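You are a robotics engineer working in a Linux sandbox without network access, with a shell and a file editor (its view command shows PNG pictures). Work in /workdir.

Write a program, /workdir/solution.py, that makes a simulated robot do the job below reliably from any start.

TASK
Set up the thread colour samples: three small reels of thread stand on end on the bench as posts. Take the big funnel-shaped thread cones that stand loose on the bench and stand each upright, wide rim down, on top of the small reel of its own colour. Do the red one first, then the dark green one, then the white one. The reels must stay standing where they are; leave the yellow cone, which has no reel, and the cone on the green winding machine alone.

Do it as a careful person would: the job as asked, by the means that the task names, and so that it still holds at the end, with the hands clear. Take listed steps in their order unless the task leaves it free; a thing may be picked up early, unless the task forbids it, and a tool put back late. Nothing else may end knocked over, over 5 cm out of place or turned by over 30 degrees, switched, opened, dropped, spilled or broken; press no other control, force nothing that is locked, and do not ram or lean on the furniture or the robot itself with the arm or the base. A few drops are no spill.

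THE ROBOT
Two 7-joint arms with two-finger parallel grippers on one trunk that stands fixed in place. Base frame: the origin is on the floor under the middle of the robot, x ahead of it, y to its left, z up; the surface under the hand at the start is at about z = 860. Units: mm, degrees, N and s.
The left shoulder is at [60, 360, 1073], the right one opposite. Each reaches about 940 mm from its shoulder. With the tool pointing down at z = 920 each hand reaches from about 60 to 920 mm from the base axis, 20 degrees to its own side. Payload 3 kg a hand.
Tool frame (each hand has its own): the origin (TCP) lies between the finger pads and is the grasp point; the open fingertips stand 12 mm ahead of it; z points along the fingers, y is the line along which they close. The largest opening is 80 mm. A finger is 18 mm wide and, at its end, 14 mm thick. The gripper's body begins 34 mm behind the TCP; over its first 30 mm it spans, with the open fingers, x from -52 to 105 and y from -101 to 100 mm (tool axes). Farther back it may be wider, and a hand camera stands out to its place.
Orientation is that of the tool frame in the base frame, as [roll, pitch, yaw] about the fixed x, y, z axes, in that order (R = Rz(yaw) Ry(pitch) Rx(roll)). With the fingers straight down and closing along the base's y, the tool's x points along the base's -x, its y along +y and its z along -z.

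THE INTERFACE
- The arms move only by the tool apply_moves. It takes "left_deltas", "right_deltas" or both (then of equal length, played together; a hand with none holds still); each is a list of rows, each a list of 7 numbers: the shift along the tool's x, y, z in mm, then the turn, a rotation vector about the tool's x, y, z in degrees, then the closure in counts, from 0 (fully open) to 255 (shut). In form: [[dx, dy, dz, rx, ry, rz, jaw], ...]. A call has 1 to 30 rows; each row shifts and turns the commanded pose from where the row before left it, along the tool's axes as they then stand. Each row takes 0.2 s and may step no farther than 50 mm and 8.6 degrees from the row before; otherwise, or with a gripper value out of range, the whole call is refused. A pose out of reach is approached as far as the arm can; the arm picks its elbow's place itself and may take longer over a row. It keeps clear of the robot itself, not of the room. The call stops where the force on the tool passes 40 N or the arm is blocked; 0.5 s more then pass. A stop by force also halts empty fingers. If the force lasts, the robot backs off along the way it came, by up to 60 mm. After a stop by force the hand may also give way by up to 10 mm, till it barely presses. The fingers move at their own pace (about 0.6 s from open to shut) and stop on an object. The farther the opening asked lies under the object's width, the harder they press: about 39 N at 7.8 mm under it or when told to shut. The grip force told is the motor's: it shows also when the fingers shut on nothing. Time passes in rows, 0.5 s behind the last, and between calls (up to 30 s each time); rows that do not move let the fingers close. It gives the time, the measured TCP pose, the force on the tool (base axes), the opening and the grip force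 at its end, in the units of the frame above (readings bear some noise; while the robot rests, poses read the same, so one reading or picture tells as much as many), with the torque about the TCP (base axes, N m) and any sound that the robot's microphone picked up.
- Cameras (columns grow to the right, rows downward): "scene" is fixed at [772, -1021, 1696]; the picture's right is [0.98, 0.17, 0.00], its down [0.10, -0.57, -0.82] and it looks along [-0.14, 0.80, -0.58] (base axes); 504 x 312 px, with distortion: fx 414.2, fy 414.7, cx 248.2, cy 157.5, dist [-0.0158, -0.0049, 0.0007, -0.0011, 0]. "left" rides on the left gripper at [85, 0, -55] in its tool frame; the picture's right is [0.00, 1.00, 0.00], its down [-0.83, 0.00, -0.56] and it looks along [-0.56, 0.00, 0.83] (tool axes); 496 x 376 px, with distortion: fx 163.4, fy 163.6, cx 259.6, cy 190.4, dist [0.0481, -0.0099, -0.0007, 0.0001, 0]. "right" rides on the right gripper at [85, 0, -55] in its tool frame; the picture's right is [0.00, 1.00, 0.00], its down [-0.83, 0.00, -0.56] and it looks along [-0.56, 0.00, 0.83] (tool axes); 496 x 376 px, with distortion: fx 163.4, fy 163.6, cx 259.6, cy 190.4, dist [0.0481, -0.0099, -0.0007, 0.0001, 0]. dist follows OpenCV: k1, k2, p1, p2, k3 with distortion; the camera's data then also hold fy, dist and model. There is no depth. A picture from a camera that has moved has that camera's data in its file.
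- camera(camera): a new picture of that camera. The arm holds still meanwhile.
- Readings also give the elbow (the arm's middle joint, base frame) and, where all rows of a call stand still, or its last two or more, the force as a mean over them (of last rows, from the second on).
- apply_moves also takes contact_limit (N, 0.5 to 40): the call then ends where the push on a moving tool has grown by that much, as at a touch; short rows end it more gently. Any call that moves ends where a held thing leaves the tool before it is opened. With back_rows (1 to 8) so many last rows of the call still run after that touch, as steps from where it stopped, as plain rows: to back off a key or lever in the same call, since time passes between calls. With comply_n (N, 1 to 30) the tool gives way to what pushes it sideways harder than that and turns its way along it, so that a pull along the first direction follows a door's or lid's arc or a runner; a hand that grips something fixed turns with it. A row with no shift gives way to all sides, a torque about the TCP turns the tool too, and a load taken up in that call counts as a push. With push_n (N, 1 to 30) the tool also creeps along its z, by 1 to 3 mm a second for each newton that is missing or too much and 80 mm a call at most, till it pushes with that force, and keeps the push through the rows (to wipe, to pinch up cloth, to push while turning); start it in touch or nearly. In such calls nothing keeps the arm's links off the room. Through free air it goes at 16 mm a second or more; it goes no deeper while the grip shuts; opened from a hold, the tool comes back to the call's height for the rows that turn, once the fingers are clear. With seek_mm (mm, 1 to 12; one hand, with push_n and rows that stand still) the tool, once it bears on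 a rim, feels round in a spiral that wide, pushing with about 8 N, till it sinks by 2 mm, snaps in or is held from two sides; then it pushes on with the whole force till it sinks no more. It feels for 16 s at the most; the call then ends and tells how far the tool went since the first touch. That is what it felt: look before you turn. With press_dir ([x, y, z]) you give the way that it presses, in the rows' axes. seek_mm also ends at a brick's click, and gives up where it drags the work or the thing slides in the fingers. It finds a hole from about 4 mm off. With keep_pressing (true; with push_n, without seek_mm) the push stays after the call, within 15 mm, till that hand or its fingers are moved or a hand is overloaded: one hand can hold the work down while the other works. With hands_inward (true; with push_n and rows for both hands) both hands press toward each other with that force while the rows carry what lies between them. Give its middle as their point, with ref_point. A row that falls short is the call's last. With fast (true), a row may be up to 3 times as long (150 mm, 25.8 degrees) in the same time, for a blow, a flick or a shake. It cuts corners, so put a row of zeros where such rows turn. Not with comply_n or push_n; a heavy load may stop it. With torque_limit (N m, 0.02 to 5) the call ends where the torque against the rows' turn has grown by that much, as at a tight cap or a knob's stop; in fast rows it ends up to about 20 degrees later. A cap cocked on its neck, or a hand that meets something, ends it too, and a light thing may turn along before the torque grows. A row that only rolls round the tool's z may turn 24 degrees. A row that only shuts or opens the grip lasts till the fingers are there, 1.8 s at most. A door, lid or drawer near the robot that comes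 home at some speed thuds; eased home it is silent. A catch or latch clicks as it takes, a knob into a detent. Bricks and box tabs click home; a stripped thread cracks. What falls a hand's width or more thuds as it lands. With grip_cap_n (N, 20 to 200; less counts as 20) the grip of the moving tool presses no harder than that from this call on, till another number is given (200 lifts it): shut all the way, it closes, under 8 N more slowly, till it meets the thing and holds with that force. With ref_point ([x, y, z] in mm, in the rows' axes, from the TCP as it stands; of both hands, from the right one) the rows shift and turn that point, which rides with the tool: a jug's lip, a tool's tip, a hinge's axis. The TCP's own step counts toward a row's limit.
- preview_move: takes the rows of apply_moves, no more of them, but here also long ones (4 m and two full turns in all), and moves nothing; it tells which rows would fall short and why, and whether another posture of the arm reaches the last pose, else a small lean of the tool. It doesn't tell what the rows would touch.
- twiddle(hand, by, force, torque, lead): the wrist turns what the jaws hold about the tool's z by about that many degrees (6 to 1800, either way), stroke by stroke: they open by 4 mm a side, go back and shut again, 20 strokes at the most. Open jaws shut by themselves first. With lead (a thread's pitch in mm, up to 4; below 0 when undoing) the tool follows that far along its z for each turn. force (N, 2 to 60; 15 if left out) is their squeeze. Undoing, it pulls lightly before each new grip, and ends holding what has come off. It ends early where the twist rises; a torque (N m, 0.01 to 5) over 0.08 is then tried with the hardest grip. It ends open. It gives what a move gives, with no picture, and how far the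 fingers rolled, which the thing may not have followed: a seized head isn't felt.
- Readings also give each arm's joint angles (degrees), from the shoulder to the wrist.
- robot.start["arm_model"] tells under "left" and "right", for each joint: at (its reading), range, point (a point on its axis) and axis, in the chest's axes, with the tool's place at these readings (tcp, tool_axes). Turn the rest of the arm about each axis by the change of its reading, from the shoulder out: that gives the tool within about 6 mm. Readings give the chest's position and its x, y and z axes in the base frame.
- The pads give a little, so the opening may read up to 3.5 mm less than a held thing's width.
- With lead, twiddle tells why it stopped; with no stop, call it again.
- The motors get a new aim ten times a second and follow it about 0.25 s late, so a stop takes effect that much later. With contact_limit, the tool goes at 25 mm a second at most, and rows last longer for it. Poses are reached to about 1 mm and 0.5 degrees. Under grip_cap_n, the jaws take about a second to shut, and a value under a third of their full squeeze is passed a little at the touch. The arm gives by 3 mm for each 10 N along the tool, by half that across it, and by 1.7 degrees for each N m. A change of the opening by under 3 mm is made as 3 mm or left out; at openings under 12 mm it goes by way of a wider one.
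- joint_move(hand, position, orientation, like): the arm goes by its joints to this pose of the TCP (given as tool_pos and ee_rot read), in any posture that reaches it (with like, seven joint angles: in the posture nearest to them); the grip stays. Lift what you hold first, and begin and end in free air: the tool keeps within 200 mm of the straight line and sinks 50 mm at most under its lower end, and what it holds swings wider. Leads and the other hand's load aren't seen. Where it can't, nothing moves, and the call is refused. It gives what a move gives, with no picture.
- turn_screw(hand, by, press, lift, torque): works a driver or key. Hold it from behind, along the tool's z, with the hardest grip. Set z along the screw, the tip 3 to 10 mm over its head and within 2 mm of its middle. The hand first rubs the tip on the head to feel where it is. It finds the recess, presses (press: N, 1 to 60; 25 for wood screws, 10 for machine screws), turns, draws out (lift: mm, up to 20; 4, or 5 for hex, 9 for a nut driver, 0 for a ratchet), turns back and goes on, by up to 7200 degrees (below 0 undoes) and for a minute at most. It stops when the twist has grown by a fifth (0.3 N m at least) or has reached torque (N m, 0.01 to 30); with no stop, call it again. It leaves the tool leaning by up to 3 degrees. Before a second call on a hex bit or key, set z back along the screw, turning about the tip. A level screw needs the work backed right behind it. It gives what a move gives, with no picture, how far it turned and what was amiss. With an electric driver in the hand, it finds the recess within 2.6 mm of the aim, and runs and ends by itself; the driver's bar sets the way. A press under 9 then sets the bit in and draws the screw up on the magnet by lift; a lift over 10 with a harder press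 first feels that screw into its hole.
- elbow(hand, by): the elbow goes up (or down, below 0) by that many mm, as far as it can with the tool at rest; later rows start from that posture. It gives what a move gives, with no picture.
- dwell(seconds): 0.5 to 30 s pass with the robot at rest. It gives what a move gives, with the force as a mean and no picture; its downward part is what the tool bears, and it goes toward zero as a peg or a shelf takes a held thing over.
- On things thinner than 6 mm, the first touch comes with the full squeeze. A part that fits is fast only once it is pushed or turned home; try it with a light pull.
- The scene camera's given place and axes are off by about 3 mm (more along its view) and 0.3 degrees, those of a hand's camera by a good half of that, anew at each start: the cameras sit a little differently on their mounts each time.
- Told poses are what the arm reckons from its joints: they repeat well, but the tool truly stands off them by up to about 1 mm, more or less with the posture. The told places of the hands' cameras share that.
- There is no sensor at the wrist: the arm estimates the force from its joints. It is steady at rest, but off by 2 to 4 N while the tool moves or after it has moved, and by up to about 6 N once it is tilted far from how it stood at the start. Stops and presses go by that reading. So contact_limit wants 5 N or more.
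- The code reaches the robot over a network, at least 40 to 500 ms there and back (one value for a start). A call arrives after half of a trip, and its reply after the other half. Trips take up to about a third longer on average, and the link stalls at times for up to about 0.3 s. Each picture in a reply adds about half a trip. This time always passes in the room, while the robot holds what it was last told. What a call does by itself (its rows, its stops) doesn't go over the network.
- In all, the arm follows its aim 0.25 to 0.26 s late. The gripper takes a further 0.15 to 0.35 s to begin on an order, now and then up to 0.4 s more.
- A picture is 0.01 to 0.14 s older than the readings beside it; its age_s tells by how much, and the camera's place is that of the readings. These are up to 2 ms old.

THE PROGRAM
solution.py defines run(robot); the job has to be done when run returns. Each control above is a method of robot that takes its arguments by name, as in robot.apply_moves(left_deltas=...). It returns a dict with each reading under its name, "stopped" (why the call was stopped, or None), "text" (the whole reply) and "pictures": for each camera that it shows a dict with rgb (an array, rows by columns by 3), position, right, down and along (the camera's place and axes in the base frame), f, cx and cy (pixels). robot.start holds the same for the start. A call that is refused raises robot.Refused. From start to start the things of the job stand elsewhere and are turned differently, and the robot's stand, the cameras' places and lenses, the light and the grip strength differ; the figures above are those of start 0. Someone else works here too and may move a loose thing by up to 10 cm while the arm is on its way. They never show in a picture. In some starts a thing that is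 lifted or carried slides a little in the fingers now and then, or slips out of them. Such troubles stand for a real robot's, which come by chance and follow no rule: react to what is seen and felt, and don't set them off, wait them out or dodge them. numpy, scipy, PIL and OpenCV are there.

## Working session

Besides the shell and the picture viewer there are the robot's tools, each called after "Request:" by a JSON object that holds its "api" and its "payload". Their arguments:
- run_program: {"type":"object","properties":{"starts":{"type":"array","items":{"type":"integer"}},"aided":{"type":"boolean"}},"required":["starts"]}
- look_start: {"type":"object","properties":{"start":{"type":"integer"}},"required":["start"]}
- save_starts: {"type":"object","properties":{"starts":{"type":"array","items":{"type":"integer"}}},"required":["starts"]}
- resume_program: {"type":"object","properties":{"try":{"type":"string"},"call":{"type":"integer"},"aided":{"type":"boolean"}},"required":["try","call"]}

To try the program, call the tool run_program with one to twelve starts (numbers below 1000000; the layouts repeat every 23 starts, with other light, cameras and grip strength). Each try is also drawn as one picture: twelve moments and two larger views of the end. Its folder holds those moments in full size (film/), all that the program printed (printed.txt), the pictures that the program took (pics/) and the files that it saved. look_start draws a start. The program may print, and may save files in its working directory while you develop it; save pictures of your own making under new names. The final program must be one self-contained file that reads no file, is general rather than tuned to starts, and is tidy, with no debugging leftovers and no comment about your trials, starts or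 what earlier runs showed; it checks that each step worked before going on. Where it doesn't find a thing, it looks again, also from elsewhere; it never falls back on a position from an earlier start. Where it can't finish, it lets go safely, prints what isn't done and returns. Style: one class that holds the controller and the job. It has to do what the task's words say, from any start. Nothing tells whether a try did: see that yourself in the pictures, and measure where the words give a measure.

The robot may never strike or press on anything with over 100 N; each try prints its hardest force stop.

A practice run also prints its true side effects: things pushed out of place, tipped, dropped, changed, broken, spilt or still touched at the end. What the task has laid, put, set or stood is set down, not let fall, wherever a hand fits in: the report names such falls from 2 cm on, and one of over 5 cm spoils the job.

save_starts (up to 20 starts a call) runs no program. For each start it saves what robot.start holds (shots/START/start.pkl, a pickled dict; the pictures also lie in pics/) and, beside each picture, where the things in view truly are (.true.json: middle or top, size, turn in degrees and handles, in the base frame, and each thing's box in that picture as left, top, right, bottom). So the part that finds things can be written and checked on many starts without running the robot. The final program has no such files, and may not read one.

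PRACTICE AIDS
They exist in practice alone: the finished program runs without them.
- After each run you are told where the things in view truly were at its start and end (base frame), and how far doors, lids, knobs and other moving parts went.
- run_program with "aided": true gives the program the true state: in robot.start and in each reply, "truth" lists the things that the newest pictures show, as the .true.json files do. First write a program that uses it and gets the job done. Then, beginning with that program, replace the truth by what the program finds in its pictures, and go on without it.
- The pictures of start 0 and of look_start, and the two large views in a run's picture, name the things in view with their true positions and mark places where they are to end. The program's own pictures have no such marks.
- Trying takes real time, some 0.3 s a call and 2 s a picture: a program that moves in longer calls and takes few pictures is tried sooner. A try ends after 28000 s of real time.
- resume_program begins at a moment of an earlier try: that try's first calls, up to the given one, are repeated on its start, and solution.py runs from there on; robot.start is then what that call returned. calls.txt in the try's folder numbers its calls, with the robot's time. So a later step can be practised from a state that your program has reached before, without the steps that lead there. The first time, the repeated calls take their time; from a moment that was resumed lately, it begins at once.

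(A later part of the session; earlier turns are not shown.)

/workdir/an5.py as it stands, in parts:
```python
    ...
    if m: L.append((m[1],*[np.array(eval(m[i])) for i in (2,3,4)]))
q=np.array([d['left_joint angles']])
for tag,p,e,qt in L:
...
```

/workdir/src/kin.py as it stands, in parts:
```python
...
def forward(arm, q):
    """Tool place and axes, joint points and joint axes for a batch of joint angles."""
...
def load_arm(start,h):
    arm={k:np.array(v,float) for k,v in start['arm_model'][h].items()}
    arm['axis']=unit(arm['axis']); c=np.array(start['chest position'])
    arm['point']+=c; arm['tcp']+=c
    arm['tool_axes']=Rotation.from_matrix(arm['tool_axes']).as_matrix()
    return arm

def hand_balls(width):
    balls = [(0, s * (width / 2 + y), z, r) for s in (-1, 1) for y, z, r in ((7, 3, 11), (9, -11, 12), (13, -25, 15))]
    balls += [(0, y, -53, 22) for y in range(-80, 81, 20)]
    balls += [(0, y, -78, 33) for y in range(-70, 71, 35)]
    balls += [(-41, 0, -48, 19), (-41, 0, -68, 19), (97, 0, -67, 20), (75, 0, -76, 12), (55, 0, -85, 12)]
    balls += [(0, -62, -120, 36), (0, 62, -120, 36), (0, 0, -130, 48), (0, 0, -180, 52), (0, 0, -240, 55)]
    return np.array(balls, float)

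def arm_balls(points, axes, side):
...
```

View /workdir/v/z.png

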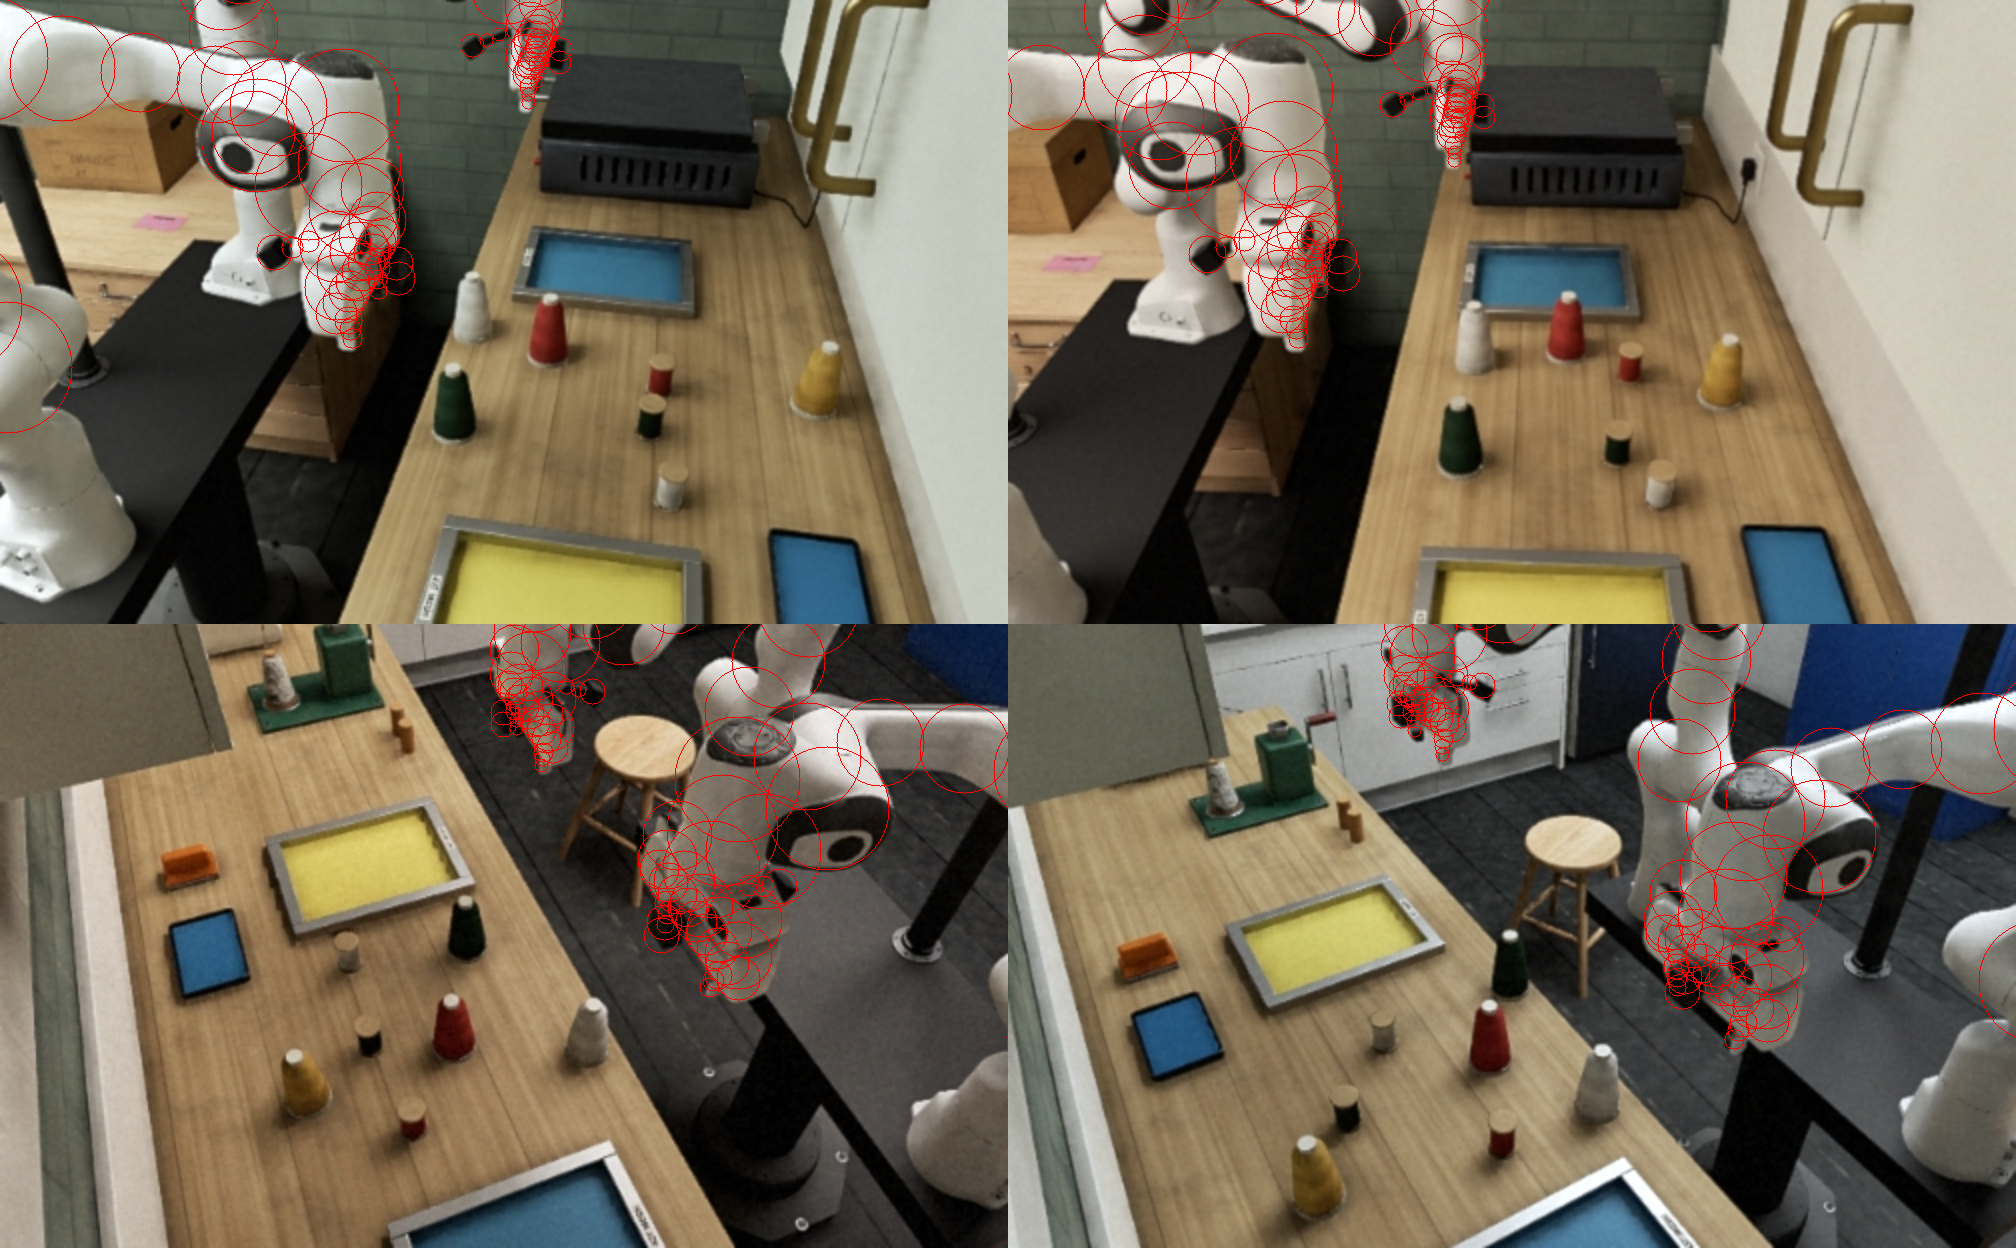

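```bash
cd /workdir; cat > an6.py <<'E'
import pickle, json, numpy as np, cv2
def proj(c,P):
    X=(np.atleast_2d(P)-c['position'])@np.array([c['right'],c['down'],c['along']]).T
    K=np.array([[c['f'],0,c['cx']],[0,c['fy'],c['cy']],[0,0,1]])
    return cv2.projectPoints(X,np.zeros(3),np.zeros(3),K,np.array(c['dist']))[0][:,0]
a=np.linspace(0,2*np.pi,24,endpoint=False)
def hull(c,xy,prof):
    P=np.concatenate([np.c_[xy[0]+r*np.cos(a),xy[1]+r*np.sin(a),860+z+0*a] for z,r in prof])
    return cv2.convexHull(proj(c,P).round().astype(np.int32))
cols={0:(255,0,0),1:(255,128,128),2:(0,160,0),3:(0,255,128),4:(255,255,255),5:(128,160,255),6:(255,255,0),7:(150,100,50)}
S={k:[] for k in cols}; B=[]
for s in range(40):
    d=pickle.load(open(f'shots/{s}/start.pkl','rb'))
    for n,c in d['pictures'].items():
        th=json.load(open(f'shots/{s}/pics/000_{n}.true.json'))['things']
        th=[t for t in th if 'thread' in t['name']]
        lab=np.full(c['rgb'].shape[:2],99,np.uint8)
        cv2.fillPoly(lab,[proj(c,[[560,-280,860],[750,-280,860],[930,-280,860],[930,170,860],[750,170,860],[560,170,860]]).round().astype(np.int32)],7)
        for i in sorted(range(len(th)),key=lambda i:-np.linalg.norm(th[i]['centre']-c['position'])):
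            xy=th[i]['centre'][:2]
            if th[i]['name']=='thread cone':
                cv2.fillConvexPoly(lab,hull(c,xy,[(0,33),(6,31)]),99);cv2.fillConvexPoly(lab,hull(c,xy,[(6,31),(97,20),(106,12)]),min(i,6));cv2.fillConvexPoly(lab,hull(c,xy,[(106,11),(114,11)]),99)
            else:
                cv2.fillConvexPoly(lab,hull(c,xy,[(3,17.5),(57,17.5)]),i);cv2.fillConvexPoly(lab,hull(c,xy,[(57,20),(60,20)]),99)
        if n!='scene': lab[232:]=99
        L=np.log(cv2.GaussianBlur(c['rgb'].astype(np.float32),(0,0),0.7)+6)
        F=np.dstack([L[...,0]-L[...,1],L[...,2]-L[...,1],L[...,1]])
        f0=np.median(F[lab==7],0); B.append(f0)
        for k in cols:
            m=cv2.erode((lab==k).astype(np.uint8),np.ones((4,4)))>0
            v=F[m]-f0
            if len(v): S[k].append(v[np.random.permutation(len(v))[:60]])
print(np.percentile(B,[0,10,50,90,100],axis=0).round(2))
im=np.zeros((700,1600,3),np.uint8)
for k in (7,0,1,2,3,4,5,6):
    v=np.concatenate(S[k]); print(k,len(v),np.percentile(v,[5,25,50,75,95],axis=0).T.round(2).tolist())
    for p in v:
        cv2.circle(im,(int(350+p[0]*300),int(350-p[1]*400)),1,cols[k],-1)
        cv2.circle(im,(int(1400+p[2]*200),int(350-p[1]*400)),1,cols[k],-1)
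cv2.line(im,(0,350),(1600,350),(80,80,80));cv2.line(im,(350,0),(350,700),(80,80,80));cv2.line(im,(1400,0),(1400,700),(80,80,80))
cv2.imwrite('v/z.png',im[...,::-1])
E
python3 an6.py
```

```text
[[ 0.09 -0.45  4.53]
 [ 0.14 -0.41  4.73]
 [ 0.19 -0.35  4.9 ]
 [ 0.23 -0.3   5.1 ]
 [ 0.26 -0.24  5.28]]
7 7200 [[-0.04, -0.02, 0.0, 0.02, 0.05], [-0.06, -0.02, -0.0, 0.02, 0.05], [-0.36, -0.1, 0.0, 0.08, 0.18]]
0 6946 [[0.69, 0.83, 0.91, 1.13, 1.28], [-0.11, 0.01, 0.12, 0.18, 0.22], [-2.15, -1.82, -1.24, -0.92, -0.71]]
1 5318 [[0.29, 0.83, 0.98, 1.16, 1.35], [-0.25, -0.08, 0.03, 0.1, 0.18], [-2.46, -2.13, -1.59, -1.26, -0.79]]
2 7140 [[-0.66, -0.59, -0.53, -0.45, -0.13], [-0.3, -0.17, -0.09, -0.02, 0.05], [-2.29, -1.98, -1.44, -1.07, -0.84]]
3 6193 [[-0.6, -0.49, -0.32, -0.09, 0.08], [-0.37, -0.22, -0.14, -0.06, 0.09], [-2.57, -2.26, -1.77, -1.46, -0.82]]
4 7200 [[-0.18, -0.15, -0.12, -0.08, -0.03], [0.09, 0.15, 0.25, 0.29, 0.33], [-0.53, -0.31, 0.11, 0.34, 0.48]]
5 5831 [[-0.14, -0.11, -0.06, -0.01, 0.05], [-0.01, 0.06, 0.15, 0.24, 0.26], [-0.84, -0.6, -0.31, 0.02, 0.21]]
6 807 [[0.06, 0.09, 0.11, 0.15, 0.2], [-0.78, -0.6, -0.47, -0.42, -0.36], [-0.9, -0.66, -0.31, -0.16, -0.02]]
```

View /workdir/v/z.png

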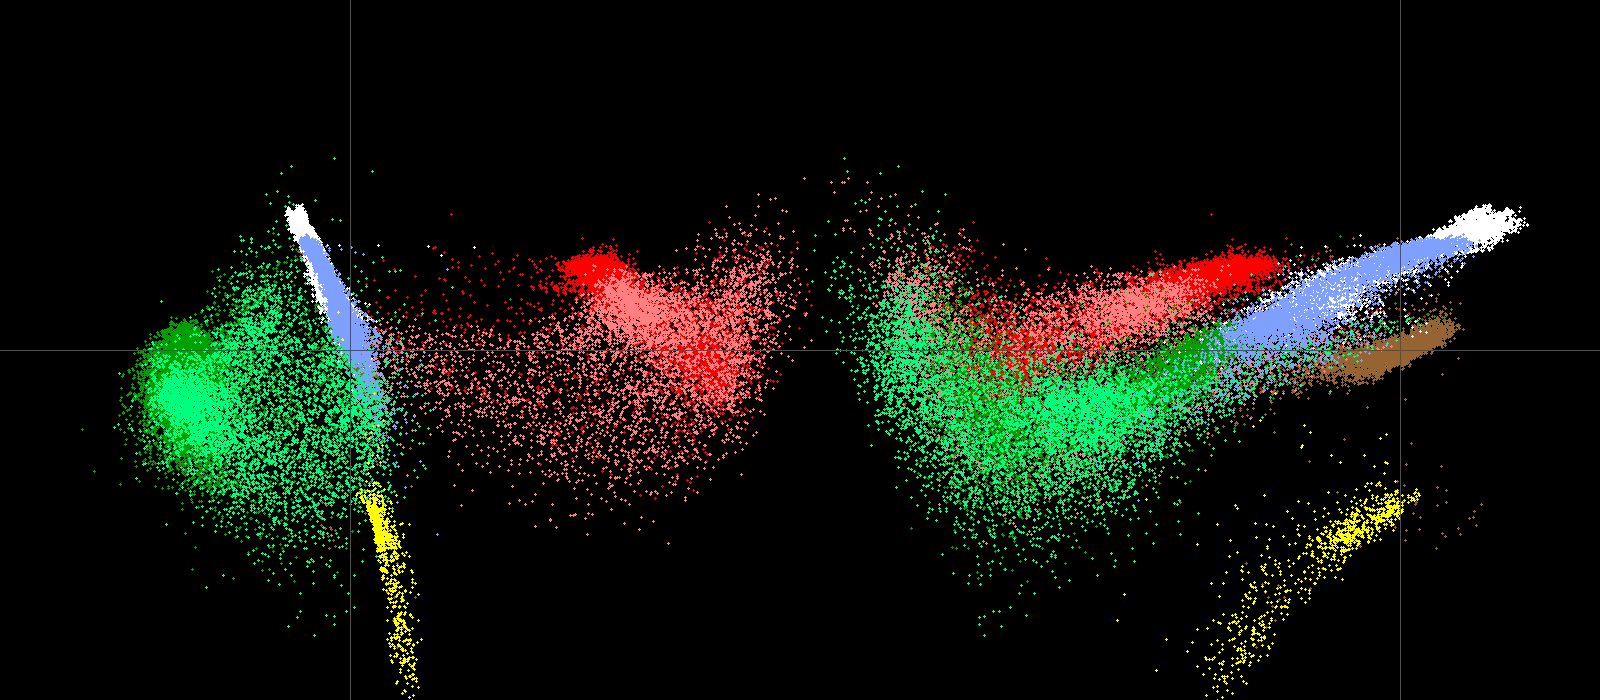

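```bash
cd /workdir; cat > src/p0_head.py <<'E'
"""Stand the red, dark green and white thread cones on the reels of their own colour.

Cones and reels are found by fitting their known shapes to the pictures. Grasps and paths are
chosen with a model of the arms, and every step is checked by sight, grip width or force.
Units: mm, degrees (radians in rotation vectors), N.
"""
from itertools import product
from types import SimpleNamespace as Record

import cv2
import numpy as np
from scipy.spatial.transform import Rotation

ORDER = ("red", "green", "white")
SIDE = {"left": 1, "right": -1}
UP = np.array([0.0, 0.0, 1.0])

# The room: the bench's height, the stretch of it that is searched, the wall cupboard's corner.
BENCH = 860.0
AREA_X, AREA_Y = (470, 1100), (-480, 420)
CUPBOARD_X, CUPBOARD_Z = 870.0, 1380.0

# Rings (height, radius) of the three convex parts of each shape; the middle one is the thread.
SHAPES = {
    "cone": (((0, 33), (2, 33), (6, 31)), ((6, 31), (97, 20), (106, 12)), ((106, 11), (114, 11))),
    "reel": (((0, 20), (3, 20)), ((3, 17.5), (57, 17.5)), ((57, 20), (60, 20))),
}
REEL_HEIGHT = 60.0
LYING_SLOPE = np.radians(7.8)  # of a fallen cone's axis, which rests on rim and shoulder

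E
cat > src/p1_geom.py <<'E'

# ---------------------------------------------------------------------------------- geometry

def length(vectors):
    return np.linalg.norm(vectors, axis=-1)


def unit(vectors):
    return vectors / np.maximum(length(vectors), 1e-9)[..., None]


def turn(rotvec):
    """Rotation matrices of rotation vectors, in any batch shape."""
    rotvec = np.asarray(rotvec, float)
    return Rotation.from_rotvec(rotvec.reshape(-1, 3)).as_matrix().reshape(*rotvec.shape, 3)


def turn_between(first, second):
    """Rotation vectors, in base axes, that take the frames `first` to the frames `second`."""
    change = second @ np.swapaxes(first, -1, -2)
    return Rotation.from_matrix(change.reshape(-1, 3, 3)).as_rotvec().reshape(change.shape[:-1])


def tipping(axis, target):
    """The smallest rotation that takes the direction `axis` to the direction `target`."""
    normal = np.cross(axis, target)
    return turn(unit(normal) * np.arctan2(length(normal), axis @ target))


def tool_frame(heading, tilt):
    """Tool axes with the fingers leaning by `tilt` from straight down toward `heading`."""
    yaw = turn(np.multiply.outer(np.radians(heading), UP))
    pitch = turn(np.multiply.outer(np.radians(tilt), [0, -1, 0]))
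    return yaw @ pitch @ np.diag([-1.0, 1.0, -1.0])


def thing(kind, colour, base, axis=UP):
    """A cone or a reel: the middle of its foot and the direction from there to its top."""
    return Record(kind=kind, colour=colour, base=np.array(base, float), axis=np.array(axis, float))


def moved(body, base, axis=UP):
    return thing(body.kind, body.colour, base, axis)


def middle(body):
    return body.base + body.axis * SHAPES[body.kind][2][-1][0] / 2


def upright(body):
    return body.axis[2] > np.cos(np.radians(25))


def thread_radius(kind, height):
    return np.interp(height, *np.transpose(SHAPES[kind][1]))

E
cat > src/p3_see.py <<'E'

# ------------------------------------------------------------------------------------ vision

def ramp(values, zero, one):
    return np.clip((values - zero) / (one - zero), 0, 1)


def pixel_rays(picture):
    """Unit rays through all pixels, in the camera's axes."""
    rows, columns = picture["rgb"].shape[:2]
    pixels = np.mgrid[:columns, :rows].T.reshape(-1, 1, 2).astype(np.float32)
    lens = np.array([[picture["f"], 0, picture["cx"]], [0, picture["fy"], picture["cy"]], [0, 0, 1]])
    flat = cv2.undistortPoints(pixels, lens, np.array(picture["dist"], float))
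    return unit(np.dstack([flat.reshape(rows, columns, 2), np.ones((rows, columns))]))


def colour_maps(rgb, on_bench):
    """How much each pixel looks like each thread and like wood, judged against the bench."""
    red, green, blue = np.moveaxis(np.log(cv2.GaussianBlur(rgb, (0, 0), 0.7) + 6), 2, 0)
    features = np.dstack([red - green, blue - green, green])
    bench = features[on_bench][::5]
    warmth = bench[:, 0] - bench[:, 1]
    wooden = (warmth > 0.3) & (warmth < 0.85) & (bench[:, 2] > 3.8)
    reference = np.median(bench[wooden] if wooden.sum() > 100 else bench, axis=0)
    redness, blueness, light = np.moveaxis(features - reference, 2, 0)
    paleness = blueness - 0.2 * np.maximum(light, -1)
    black = ramp(light, -1.3, -1.9) * ramp(redness, 0.2, 0.0) * ramp(blueness, 0.32, 0.2)
    neutral = ramp(np.abs(redness + 0.07), 0.3, 0.2) * ramp(light, -1.5, -1.1)
    return {
        "red": ramp(redness, 0.3, 0.6),
        "green": np.maximum(ramp(redness, -0.1, -0.3) * ramp(redness + blueness, 0, -0.25), black),
        "white": ramp(paleness, 0.06, 0.16) * neutral,
        "yellow": ramp(paleness, -0.14, -0.28) * ramp(np.abs(redness - 0.14), 0.2, 0.12),
        "wood": ramp(np.abs(paleness), 0.14, 0.08) * neutral,
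    }


def make_view(picture, rays, robot_balls, fixed):
    """A picture with its camera, its colour maps and the pixels that the robot itself covers."""
    origin = np.array(picture["position"], float)
    axes = np.array([picture["right"], picture["down"], picture["along"]], float)
    rays = rays @ axes
    offsets, radii = robot_balls[:, :3] - origin, robot_balls[:, 3]
    outside = length(offsets) > radii + 5
    limits = np.sqrt(1 - (radii[outside] / length(offsets[outside])) ** 2)
    covered = (rays[::2, ::2] @ unit(offsets[outside]).T > limits).any(axis=2)
    covered = cv2.resize(covered.astype(np.uint8), rays.shape[1::-1]) > 0
    floor = origin + rays * ((BENCH - origin[2]) / np.minimum(rays[..., 2], -1e-3))[..., None]
    x, y = floor[..., 0], floor[..., 1]
    on_bench = (x > AREA_X[0] + 70) & (x < AREA_X[1]) & (np.abs(y) < 600) & ~covered
    if on_bench.sum() < 2000:
        return None
    rgb = picture["rgb"].astype(np.float32)
    return Record(origin=origin, axes=axes, rgb=rgb, maps=colour_maps(rgb, on_bench),
                  covered=covered, wall=x > AREA_X[1], dist=picture["dist"],
                  focal=np.array([picture["f"], picture["fy"]]),
                  centre=np.array([picture["cx"], picture["cy"]]),
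                  mount_error=(3.5, 0.006) if fixed else (1.8, 0.0035))


def project(view, points):
    x, y, depth = np.moveaxis((points - view.origin) @ view.axes.T, -1, 0)
    x, y = x / np.maximum(depth, 1), y / np.maximum(depth, 1)
    k1, k2, p1, p2, k3 = view.dist
    square = np.minimum(x * x + y * y, 4.5)
    gain = 1 + square * (k1 + square * (k2 + square * k3)) + 2 * np.clip(p1 * y + p2 * x, -0.1, 0.1)
    bent = np.stack([x * gain + p2 * square, y * gain + p1 * square], -1)
    return np.clip(bent * view.focal + view.centre, -4000, 4000)


def sample(image, pixels, outside=0):
    """An image's values at a table (rows, columns, 2) of pixel places."""
    return cv2.remap(image, pixels.astype(np.float32), None, cv2.INTER_LINEAR, borderValue=outside)


def outlines(view, body, shift=0):
    """The convex outlines of a thing's parts, the farthest first; none if the camera is too near."""
    angles = np.linspace(0, 2 * np.pi, 24, endpoint=False)
    circle = np.column_stack([np.cos(angles), np.sin(angles)]) @ tipping(UP, body.axis).T[:2]
    eye_height = (view.origin - body.base) @ body.axis
    parts = []
    for index, rings in enumerate(SHAPES[body.kind]):
        points = np.vstack([body.base + height * body.axis + radius * circle for height, radius in rings])
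        if ((points - view.origin) @ view.axes[2]).min() < 15:
            return []
        pixels = (project(view, points) + shift).astype(np.float32)
        hull = cv2.convexHull(pixels, returnPoints=False)[:, 0]
        parts.append(Record(points=points[hull], pixels=pixels[hull],
                            coloured=index == 1 or (body.kind, body.colour) == ("cone", "white"),
                            gap=max(rings[0][0] - eye_height, eye_height - rings[-1][0])))
    return sorted(parts, key=lambda part: -part.gap)


def paint(view, parts):
    """Label picture: 0 beside the thing, 1 on its plain parts, 2 on those of its colour."""
    labels = np.zeros(view.covered.shape, np.uint8)
    for part in parts:
        corners = np.round(part.pixels * 16).astype(np.int32)
        cv2.fillConvexPoly(labels, corners, 1 + part.coloured, shift=4)
    return labels


def masks(view, colour, others):
    """Pixels that say nothing about a thing of this colour, and those that other things cover."""
    blind = view.covered | view.wall if colour == "white" else view.covered.copy()
    screens = []
    for other in others:
        shape = cv2.dilate(paint(view, outlines(view, other)), np.ones((3, 3))) > 0
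        if other.colour == colour or (colour, other.kind) == ("white", "cone"):
            blind |= shape
        else:
            screens.append((length(middle(other) - view.origin), shape))
    return blind, screens


def blind_pixels(view, mask, body):
    blind, screens = mask
    distance = length(middle(body) - view.origin)
    return np.logical_or.reduce([blind] + [shape for near, shape in screens if near < distance])


def contains(part, pixels):
    sides = np.roll(part.pixels, -1, 0) - part.pixels
    offsets = pixels[:, None] - part.pixels
    return (sides[:, 0] * offsets[..., 1] - sides[:, 1] * offsets[..., 0] > 0).all(axis=1)


def colour_border(parts):
    """Points on the visible border of a thing's colour, with normals that lead out of the colour."""
    points, normals = [], []
    for index, part in enumerate(parts):
        sides = np.roll(part.pixels, -1, 0) - part.pixels
        run = np.r_[0, np.cumsum(length(sides))]
        marks = np.linspace(0, run[-1], int(np.clip(run[-1] / 2, 12, 80)), endpoint=False)
        side = np.clip(np.searchsorted(run, marks, "right") - 1, 0, len(sides) - 1)
        share = ((marks - run[side]) / np.maximum(length(sides[side]), 1e-6))[:, None]
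        pixels = part.pixels[side] + share * sides[side]
        behind = np.zeros(len(marks), bool)
        for farther in parts[:index]:
            behind[contains(farther, pixels)] = farther.coloured
        keep = behind != part.coloured
        for nearer in parts[index + 1:]:
            keep &= ~contains(nearer, pixels)
        spots = part.points[side] * (1 - share) + np.roll(part.points, -1, 0)[side] * share
        points.append(spots[keep])
        normals.append(unit(sides[side][keep, ::-1] * [1, -1]) * (1 if part.coloured else -1))
    return np.vstack(points), np.vstack(normals)


def find_edges(view, colour, blind, pixels, normals, span):
    """How far along each normal the colour ends, within `span` pixels, and how clearly."""
    steps = np.arange(-span - 3, span + 4)
    line = pixels[:, None] + steps[:, None] * normals[:, None]
    values, unknown = sample(view.maps[colour], line), sample(blind.astype(np.float32), line, 1)
    fall = cv2.filter2D(values, -1, np.array([[1, 1, 1, 0, -1, -1, -1]]) / 3)
    fall[cv2.blur(unknown, (5, 1)) > 0.01] = 0
    best = 3 + np.argmax((fall * (1 - 0.4 * np.abs(steps) / span))[:, 3:-3], axis=1)
    fine = np.linspace(-2.5, 2.5, 11)
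    shades = sample(view.rgb, pixels[:, None] + (steps[best, None] + fine)[..., None] * normals[:, None])
    contrast = shades[:, :1] - shades[:, -1:]
    share = ((shades - shades[:, -1:]) * contrast).sum(2) / ((contrast ** 2).sum(2) + 1)
    offsets = steps[best] - 2.75 + 0.5 * np.clip(share, 0, 1).sum(axis=1)
    return offsets, ramp(fall[np.arange(len(best)), best], 0.25, 0.6)


def fit(body, views, view_masks, freedoms, pivot):
    """Move a thing till its outline meets the pictures' edges; return it with a rating.

    Each freedom is a twist (shift, turn about `pivot`) of the size by which the guess may be off.
    Each picture may also slide as a whole by as much as its camera's mounting may be off.
    """
    freedoms = np.array(freedoms, float)
    count = len(freedoms)
    blinds = [blind_pixels(view, mask, body) for view, mask in zip(views, view_masks)]
    distances = [length(middle(body) - view.origin) for view in views]
    plays = [view.focal[0] * np.hypot(view.mount_error[0] / distance, view.mount_error[1])
             for view, distance in zip(views, distances)]
    state = np.zeros(count + 2 * len(views))
    seed, slides = body, np.zeros((len(views), 2))
    for tolerance in (12, 8, 5, 3, 3):
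        matrix, pull = np.eye(len(state)), -state
        for index, view in enumerate(views):
            parts = outlines(view, body)
            points, normals = colour_border(parts) if parts else ((), ())
            if len(points) < 6:
                continue
            span = int(np.clip(tolerance * view.focal[0] / distances[index] + 2, 3, 22))
            pixels = project(view, points)
            offsets, trust = find_edges(view, body.colour, blinds[index], pixels + slides[index],
                                        normals, span)
            motions = freedoms[:, None, :3] + np.cross(freedoms[:, None, 3:], points - pivot)
            slopes = np.zeros((len(points), len(state)))
            slopes[:, :count] = 100 * ((project(view, points + motions / 100) - pixels) * normals).sum(2).T
            slopes[:, count + 2 * index:count + 2 * index + 2] = plays[index] * normals
            weights = 0.5 * trust / (1 + (2.5 * offsets / span) ** 2) ** 2
            matrix += slopes.T @ (weights[:, None] * slopes)
            pull = pull + slopes.T @ (weights * offsets)
        state = state + np.linalg.solve(matrix, pull)
        twist = state[:count] @ freedoms
        rotation = turn(twist[3:])
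        body = moved(seed, pivot + rotation @ (seed.base - pivot) + twist[:3], rotation @ seed.axis)
        slides = state[count:].reshape(-1, 2) * np.array(plays)[:, None]
    body.rating, body.support = rate(body, views, blinds, slides)
    body.rating -= 0.1 * max(0, length(state[count:].reshape(-1, 2)).max() - 3)
    return body


def rate(body, views, blinds, slides):
    """How well the colour fills the thing's outline and stops there, and in how many full views."""
    scores, weights = [0.0], [1e-6]
    for view, blind, slide in zip(views, blinds, slides):
        parts = outlines(view, body, slide)
        inside = (paint(view, parts) == 2).astype(np.uint8)
        core = (cv2.erode(inside, np.ones((3, 3))) > 0) & ~blind
        ring = (cv2.dilate(inside, np.ones((9, 9))) > cv2.dilate(inside, np.ones((3, 3)))) & ~blind
        if core.sum() < 12 or ring.sum() < 25:
            continue
        whole = max(cv2.contourArea(part.pixels) for part in parts)
        values = view.maps[body.colour]
        scores.append(values[core].mean() - values[ring].mean())
        weights.append(min(1, 1.5 * ((inside > 0) & ~blind).sum() / whole) * min(1, core.sum() / 120))
    return np.average(scores, weights=weights), sum(weights)


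def rough_scores(kind, colour, bases, axes, views, view_masks):
    """A quick score for many poses: the colour on the near side, less that just beside it."""
    heights = np.array([15, 40, 65, 90] if kind == "cone" else [10, 22, 34])
    radii = thread_radius(kind, heights)[:, None]
    spine = bases[:, None] + heights[:, None] * axes[:, None]
    total = np.zeros(len(bases))
    for view, (blind, _) in zip(views, view_masks):
        values = view.maps[colour] * ~blind
        across = unit(np.cross(axes, view.origin - bases))[:, None]
        toward = np.cross(across, axes[:, None])
        inner = [spine + radii * (a * across + t * toward) for a, t in ((-0.7, 0.7), (0, 1), (0.7, 0.7))]
        outer = [spine + (radii + 8) * across, spine - (radii + 8) * across,
                 bases[:, None] + (radii[0] + 12) * toward]
        total += sample(values, project(view, np.hstack(inner))).mean(axis=1)
        total -= sample(values, project(view, np.hstack(outer))).mean(axis=1)
    return total


def resting_freedoms(body):
    slides = [(20, 0, 0, 0, 0, 0), (0, 20, 0, 0, 0, 0)]
    return slides if upright(body) else slides + [(0, 0, 0, 0, 0, 0.3)]


def refit(body, views, view_masks):
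    return fit(body, views, view_masks, resting_freedoms(body), middle(body))


def search(kind, colour, views, view_masks, lying=False):
    """The best fit of a thing that stands, or lies, anywhere on the bench; None if there is none."""
    step = 10 if kind == "cone" else 5
    spots = np.mgrid[AREA_X[0]:AREA_X[1]:step, AREA_Y[0]:AREA_Y[1]:step].reshape(2, -1).T
    spots = np.column_stack([spots, np.full(len(spots), BENCH + 26)])
    hits = sum(sample(view.maps[colour] * ~blind, project(view, spots[:, None]))[:, 0]
               for view, (blind, _) in zip(views, view_masks))
    spots = spots[np.argsort(-hits)[:min(1200 if lying else 6000, (hits > 0.3).sum())]]
    if not len(spots):
        return None
    if lying:
        slanted = np.array([np.cos(LYING_SLOPE), 0, -np.sin(LYING_SLOPE)])
        axes = np.tile(turn(np.outer(np.radians(np.arange(0, 360, 15)), UP)) @ slanted, (len(spots), 1))
        bases = np.repeat(spots, 24, axis=0) - 50 * axes
    else:
        axes, bases = np.tile(UP, (len(spots), 1)), spots - 26 * UP
    scores = rough_scores(kind, colour, bases, axes, views, view_masks)
    fits = []
    while len(fits) < 6 and scores.max() > 0.2:
        best = scores.argmax()
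        fits.append(refit(thing(kind, colour, bases[best], axes[best]), views, view_masks))
        scores[length(bases - bases[best]) < 4 * step] = 0
    return max(fits, key=merit, default=None)


def merit(body):
    """A fit's rating, lowered where little of the thing was seen."""
    return body.rating * body.support / (body.support + 0.3)

E
cat > ev0.py <<'E'
import sys,pickle,json,time
for f in ('p0_head','p1_geom','p3_see'): exec(open(f'src/{f}.py').read())
sys.path.insert(0,'src'); import kin
def balls(d):
    out=[]
    for h,side in SIDE.items():
        arm=kin.load_arm(d,h); p,R,P,A=kin.forward(arm,np.array([d[h+'_joint angles']]))
        hb=kin.hand_balls(80); C,r=kin.arm_balls(P,A,side)
        out+=[np.c_[C[0],r+8],np.c_[p+hb[:,:3]@R[0].T,hb[:,3]+1]]
    return np.vstack(out)
np.set_printoptions(precision=1,suppress=True,linewidth=200)
for s in map(int,sys.argv[1:]):
    d=pickle.load(open(f'shots/{s}/start.pkl','rb')); t0=time.time()
    B=balls(d); views=[make_view(p,pixel_rays(p),B,n=='scene') for n,p in d['pictures'].items()]
    th=json.load(open(f'shots/{s}/pics/000_scene.true.json'))['things']
    known=[]; out=[]
    for kind,colour in [('cone',c) for c in ('red','green','yellow','white')]+[('reel',c) for c in ORDER]:
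        vm=[masks(v,colour,known) for v in views]
        b=search(kind,colour,views,vm)
        if b is None: out.append(f'{kind[0]}{colour[0]} none'); continue
        known.append(b)
        e=b.base[:2]-th[2*ORDER.index(colour)+(kind=='reel')]['centre'][:2] if colour in ORDER else b.base[:2]
        out.append(f'{kind[0]}{colour[0]} {e[0]:4.0f},{e[1]:4.0f} {b.rating:.2f}/{b.support:.1f}')
    print(f'{s:2d}',' | '.join(out),f'{time.time()-t0:.1f}s')
    ims=[]
    for v in views:
        im=np.zeros((376,504,3),np.uint8); m=v.maps
        c=(np.dstack([m['red']+m['white']+m['yellow'],m['green']+m['white']+m['yellow'],m['white']]).clip(0,1)*255).astype(np.uint8)
        c[v.covered]=c[v.covered]//2+np.uint8([0,0,100])
        for b in known:
            for p in outlines(v,b): cv2.polylines(c,[(p.pixels*16).astype(np.int32)],True,(255,0,255),1,shift=4)
        im[:c.shape[0],:c.shape[1]]=c; ims.append(im)
    cv2.imwrite(f'v/e{s}.png',np.hstack(ims)[...,::-1])
E
python3 ev0.py $(seq 0 39); python3 -c "
import cv2,numpy as np
cv2.imwrite('v/z.png',np.vstack([cv2.imread(f'v/e{s}.png') for s in (0,2,3,5)]))"
```

```text
 0 cr    0,  -2 0.99/3.0 | cg    0,  -0 0.98/3.0 | cy 1088,  -5 0.97/1.6 | cw    0,  -2 0.90/3.0 | rr    1,  -0 0.92/1.7 | rg    2,  -3 0.77/2.8 | rw   -1,   1 0.99/2.9 0.9s
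 1 cr    1,  -2 0.98/3.0 | cg    1,  -2 0.97/3.0 | cy  965, -28 0.98/2.0 | cw    1,  -3 0.87/3.0 | rr    2,  -1 0.93/1.5 | rg    3,  -1 0.64/1.4 | rw    1,  -0 0.98/2.4 0.9s
 2 cr    1,  -2 0.99/3.0 | cg   -2,  -2 0.98/3.0 | cy 1012,  12 0.94/2.6 | cw   -2,  -1 0.95/3.0 | rr   -1,  -0 0.94/1.4 | rg    1,  -1 0.74/1.8 | rw   -1,  -3 0.97/2.5 0.9s
 3 cr   -1,  -2 0.99/3.0 | cg   -1,  -3 0.98/3.0 | cy  855,  47 0.98/3.0 | cw   -1,  -2 0.94/3.0 | rr   -0,  -3 0.96/2.7 | rg    1,  -2 0.77/2.5 | rw   -2,  -2 0.93/1.4 1.0s
 4 cr   -1,  -1 1.00/3.0 | cg   -0,  -0 0.93/2.9 | cy  961,  34 0.99/2.8 | cw   -0,  -3 0.88/3.0 | rr    0,  -1 0.93/2.7 | rg    0,  -0 0.66/2.1 | rw    0,  -1 0.94/2.4 1.0s
 5 cr   -2,   1 1.00/3.0 | cg   -1,   1 0.97/3.0 | cy  925,  51 0.85/1.6 | cw   -2,  -0 0.94/3.0 | rr   -0,   1 0.98/2.3 | rg   -0,  -0 0.83/2.4 | rw   -1,  -1 0.88/1.6 1.0s
 6 cr   -3,  -5 1.00/3.0 | cg   -1,  -6 0.97/3.0 | cy 1053,  44 0.96/2.1 | cw   -2,  -5 0.94/3.0 | rr   -1,  -4 0.98/2.0 | rg   -1,  -5 0.78/2.2 | rw   -1,  -5 0.85/2.2 0.9s
 7 cr    0,  -4 0.93/3.0 | cg    1,  -4 0.96/3.0 | cy  889,  97 0.92/2.6 | cw    0,  -5 0.76/3.0 | rr    2,  -3 0.97/1.9 | rg    4,  -3 0.73/1.8 | rw    2,  -4 0.93/2.5 1.1s
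 8 cr   -2,  -2 1.00/3.0 | cg   -1,  -2 0.96/3.0 | cy  994, 101 0.75/2.0 | cw   -2,  -2 0.98/3.0 | rr   -1,  -2 0.99/2.6 | rg   -0,  -2 0.76/2.7 | rw   -0,  -2 0.94/2.0 1.0s
 9 cr    0,  -3 1.00/3.0 | cg   -1,  -4 1.00/3.0 | cy 1015,  -1 0.91/1.8 | cw   -2,  -3 0.93/3.0 | rr    6,  -2 0.95/1.9 | rg    1,  -1 0.82/2.7 | rw   49, 306 0.59/2.9 1.0s
10 cr   -2,  -6 1.00/3.0 | cg   -4,  -6 0.96/3.0 | cy  867,  -6 0.89/2.9 | cw   -2,  -5 0.90/3.0 | rr   -2,  -6 0.97/2.2 | rg   -3,  -6 0.78/1.9 | rw   -2,  -6 0.94/1.9 0.9s
11 cr   -1,  -2 1.00/3.0 | cg   -1,  -3 0.97/3.0 | cy  883,  49 0.99/3.0 | cw    0,  -4 0.89/2.8 | rr    0,  -2 0.96/1.9 | rg    0,  -2 0.78/2.1 | rw    0,  -2 0.94/2.5 1.0s
12 cr   -2,  -4 0.99/3.0 | cg   -2,  -4 0.99/3.0 | cy  961,  78 0.99/2.0 | cw   -2,  -5 0.91/3.0 | rr   -2,  -3 0.97/2.8 | rg   -1,  -4 0.87/2.8 | rw   -1,  -3 0.93/2.3 1.0s
13 cr   -2,   1 1.00/3.0 | cg   -1,  -0 0.98/3.0 | cy  961,   6 0.96/2.4 | cw   -0,  -1 0.87/2.4 | rr    0,   1 0.97/1.8 | rg    1,  -0 0.79/2.3 | rw   -0,  -0 0.96/2.1 1.0s
14 cr    1,   2 0.99/3.0 | cg    2,   1 0.97/3.0 | cy  961, 119 0.96/3.0 | cw    0,   1 0.93/3.0 | rr    0,  -0 0.96/1.8 | rg    1,   2 0.79/2.0 | rw    0,  -2 0.93/2.0 1.1s
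15 cr   -1,  -3 1.00/3.0 | cg   -1,  -3 0.99/3.0 | cy 1015,  51 0.93/1.1 | cw   -1,  -2 0.89/3.0 | rr    0,  -2 0.97/2.5 | rg    1,  -2 0.84/2.5 | rw   -0,  -3 0.96/2.5 1.0s
16 cr    0,  -1 1.00/3.0 | cg    1,  -0 0.97/3.0 | cy  980, 100 0.98/2.9 | cw    1,  -2 0.90/3.0 | rr    1,  -1 0.96/3.0 | rg    2,  -0 0.88/2.7 | rw    1,  -2 0.89/2.7 1.1s
17 cr   -0,  -2 0.97/3.0 | cg   -2,  -1 0.98/3.0 | cy 1016,   2 0.93/1.7 | cw   -1,  -2 0.90/3.0 | rr   -2,   0 0.97/1.2 | rg   -0,  -2 0.80/2.7 | rw   -3,  -0 0.99/2.4 1.0s
18 cr    1,   2 0.96/3.0 | cg   -2,  -2 0.98/3.0 | cy 1099,  57 0.43/2.0 | cw   -2,   0 0.92/3.0 | rr    0,   0 0.98/2.2 | rg    3,   2 0.58/1.0 | rw   -0,  -0 0.96/2.8 1.0s
19 cr   -4,  -2 0.96/3.0 | cg   -3,  -2 0.96/3.0 | cy 1007, 118 0.91/2.4 | cw   -5,  -3 0.82/3.0 | rr   -3,  -0 0.95/2.7 | rg   -1,   1 0.75/1.9 | rw   -3,  -3 0.92/2.9 1.1s
20 cr   -1,  -4 1.00/3.0 | cg   -1,  -3 0.96/3.0 | cy 1109,  45 0.87/1.1 | cw   -1,  -4 0.95/3.0 | rr    0,  -4 0.98/1.7 | rg    1,  -4 0.72/1.9 | rw   -1,  -4 0.98/1.9 0.9s
21 cr   -0,  -2 1.00/3.0 | cg   -1,  -1 0.98/3.0 | cy  852,  -1 0.93/3.0 | cw   -2,  -1 0.98/3.0 | rr   -1,  -0 0.93/1.9 | rg    0,  -1 0.76/2.4 | rw    2,  -3 0.97/2.6 0.9s
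22 cr    1,  -4 0.99/3.0 | cg   -0,  -3 0.98/3.0 | cy 1073, 100 0.94/2.0 | cw   -0,  -4 0.97/3.0 | rr    1,  -2 0.96/2.7 | rg    1,  -2 0.80/2.4 | rw   -0,  -3 0.95/2.9 0.9s
23 cr    0,   2 1.00/3.0 | cg   -0,   2 0.98/3.0 | cy 1090,   0 0.95/3.0 | cw   -1,   2 0.82/3.0 | rr    2,   1 0.92/2.5 | rg    2,   1 0.72/2.8 | rw   -1,  -0 0.97/3.0 0.8s
24 cr   -3,  -4 0.96/3.0 | cg   -3,  -3 0.98/3.0 | cy  960, -32 0.93/1.6 | cw   -1,  -4 0.81/3.0 | rr   -1,  -3 0.94/2.6 | rg   -4,  -4 0.59/1.8 | rw   -5,  -3 0.95/2.9 0.8s
25 cr   -0,  -3 0.96/3.0 | cg   -2,  -2 0.97/3.0 | cy 1012,   9 0.98/2.0 | cw   -2,  -2 0.99/3.0 | rr   -2,  -3 0.95/1.8 | rg    1,  -1 0.72/1.9 | rw   -1,  -2 0.97/1.8 0.9s
26 cr   -1,  -3 1.00/3.0 | cg   -2,  -4 0.98/3.0 | cy  856,  47 0.99/3.0 | cw   -1,  -4 0.88/3.0 | rr    1,  -1 0.97/2.0 | rg    1,  -1 0.83/1.9 | rw    0,  -4 0.94/2.0 0.9s
27 cr   -1,  -2 1.00/3.0 | cg   -2,  -3 0.99/3.0 | cy  964,  35 0.99/3.0 | cw   -0,  -3 0.88/2.6 | rr    1,  -1 0.98/2.4 | rg    3,  -2 0.87/2.6 | rw    1,  -4 0.97/2.9 0.9s
28 cr   -3,  -3 1.00/3.0 | cg   -4,  -2 0.97/3.0 | cy  925,  46 0.92/3.0 | cw   -3,  -3 0.98/3.0 | rr   -1,  -3 0.97/2.6 | rg   -1,  -2 0.80/2.5 | rw   -2,  -3 0.99/2.6 0.9s
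29 cr   -3,  -4 1.00/3.0 | cg   -2,  -5 0.97/3.0 | cy 1057,  48 0.97/1.9 | cw   -1,  -4 0.94/3.0 | rr   -0,  -4 0.99/2.5 | rg   -1,  -4 0.85/2.8 | rw    0,  -6 0.98/2.7 0.9s
30 cr   -1,  -3 0.97/3.0 | cg   -0,  -3 0.97/3.0 | cy  885,  96 0.97/3.0 | cw    0,  -5 0.74/3.0 | rr    1,  -3 0.93/1.3 | rg   -0,  -4 0.76/2.5 | rw   -1,  -4 0.95/2.5 0.9s
31 cr   -2,  -1 0.98/3.0 | cg   -1,  -0 0.98/2.0 | cy  989, 100 0.95/2.0 | cw   -2,  -1 0.98/3.0 | rr   -1,  -1 0.97/2.6 | rg   -1,  -1 0.81/2.7 | rw   -4,  -1 0.94/2.2 0.9s
32 cr   -3,  -1 1.00/3.0 | cg   -5,   0 0.98/3.0 | cy 1009,  -1 0.95/2.6 | cw   -5,  -0 0.83/3.0 | rr   -0,   1 0.92/1.4 | rg   -2,   0 0.74/1.9 | rw   -2,  -0 0.92/1.8 0.9s
33 cr   -1,  -0 1.00/3.0 | cg   -1,   1 0.98/3.0 | cy  868,  -1 0.99/3.0 | cw   -1,  -1 0.97/3.0 | rr    1,  -0 0.96/1.7 | rg    0,   0 0.81/2.3 | rw   -0,  -1 0.97/2.1 0.9s
34 cr   -2,  -3 1.00/3.0 | cg   -2,  -3 0.98/3.0 | cy  882,  48 0.95/2.9 | cw   -3,  -3 0.93/3.0 | rr   -1,  -2 0.99/2.2 | rg   -1,  -3 0.84/2.4 | rw   -2,  -5 0.95/2.8 0.9s
35 cr   -2,   3 0.99/3.0 | cg   -1,   3 0.97/3.0 | cy  961,  83 0.77/2.2 | cw   -3,   2 0.90/3.0 | rr    1,   2 0.98/2.0 | rg    0,   1 0.80/2.4 | rw   -0,   2 0.97/1.8 0.9s
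36 cr   -1,  -1 1.00/3.0 | cg   -0,  -1 0.96/3.0 | cy  960,   8 0.97/2.0 | cw   -3,  -1 0.78/3.0 | rr   -1,  -0 0.96/2.6 | rg    1,   0 0.79/2.6 | rw   -0,   0 0.92/2.4 0.9s
37 cr   -2,   1 1.00/3.0 | cg   -1,   1 0.99/3.0 | cy  959, 119 0.97/3.0 | cw   -3,  -0 0.92/3.0 | rr   -2,   1 0.97/2.6 | rg   -2,   1 0.86/2.5 | rw   -0,   1 0.86/1.8 0.9s
38 cr    0,  -1 1.00/3.0 | cg    0,  -2 0.97/3.0 | cy 1011,  56 0.96/2.0 | cw   -1,  -1 0.93/3.0 | rr    1,  -1 0.97/2.6 | rg    1,   0 0.79/2.1 | rw    3,  -3 0.97/2.6 0.9s
39 cr   -4,   0 0.99/3.0 | cg   -5,  -1 0.96/3.0 | cy  976, 100 0.97/3.0 | cw   -4,  -2 0.95/2.6 | rr   -2,  -1 0.96/2.6 | rg   -2,  -1 0.80/2.6 | rw   -3,  -1 0.90/2.6 1.0s
```

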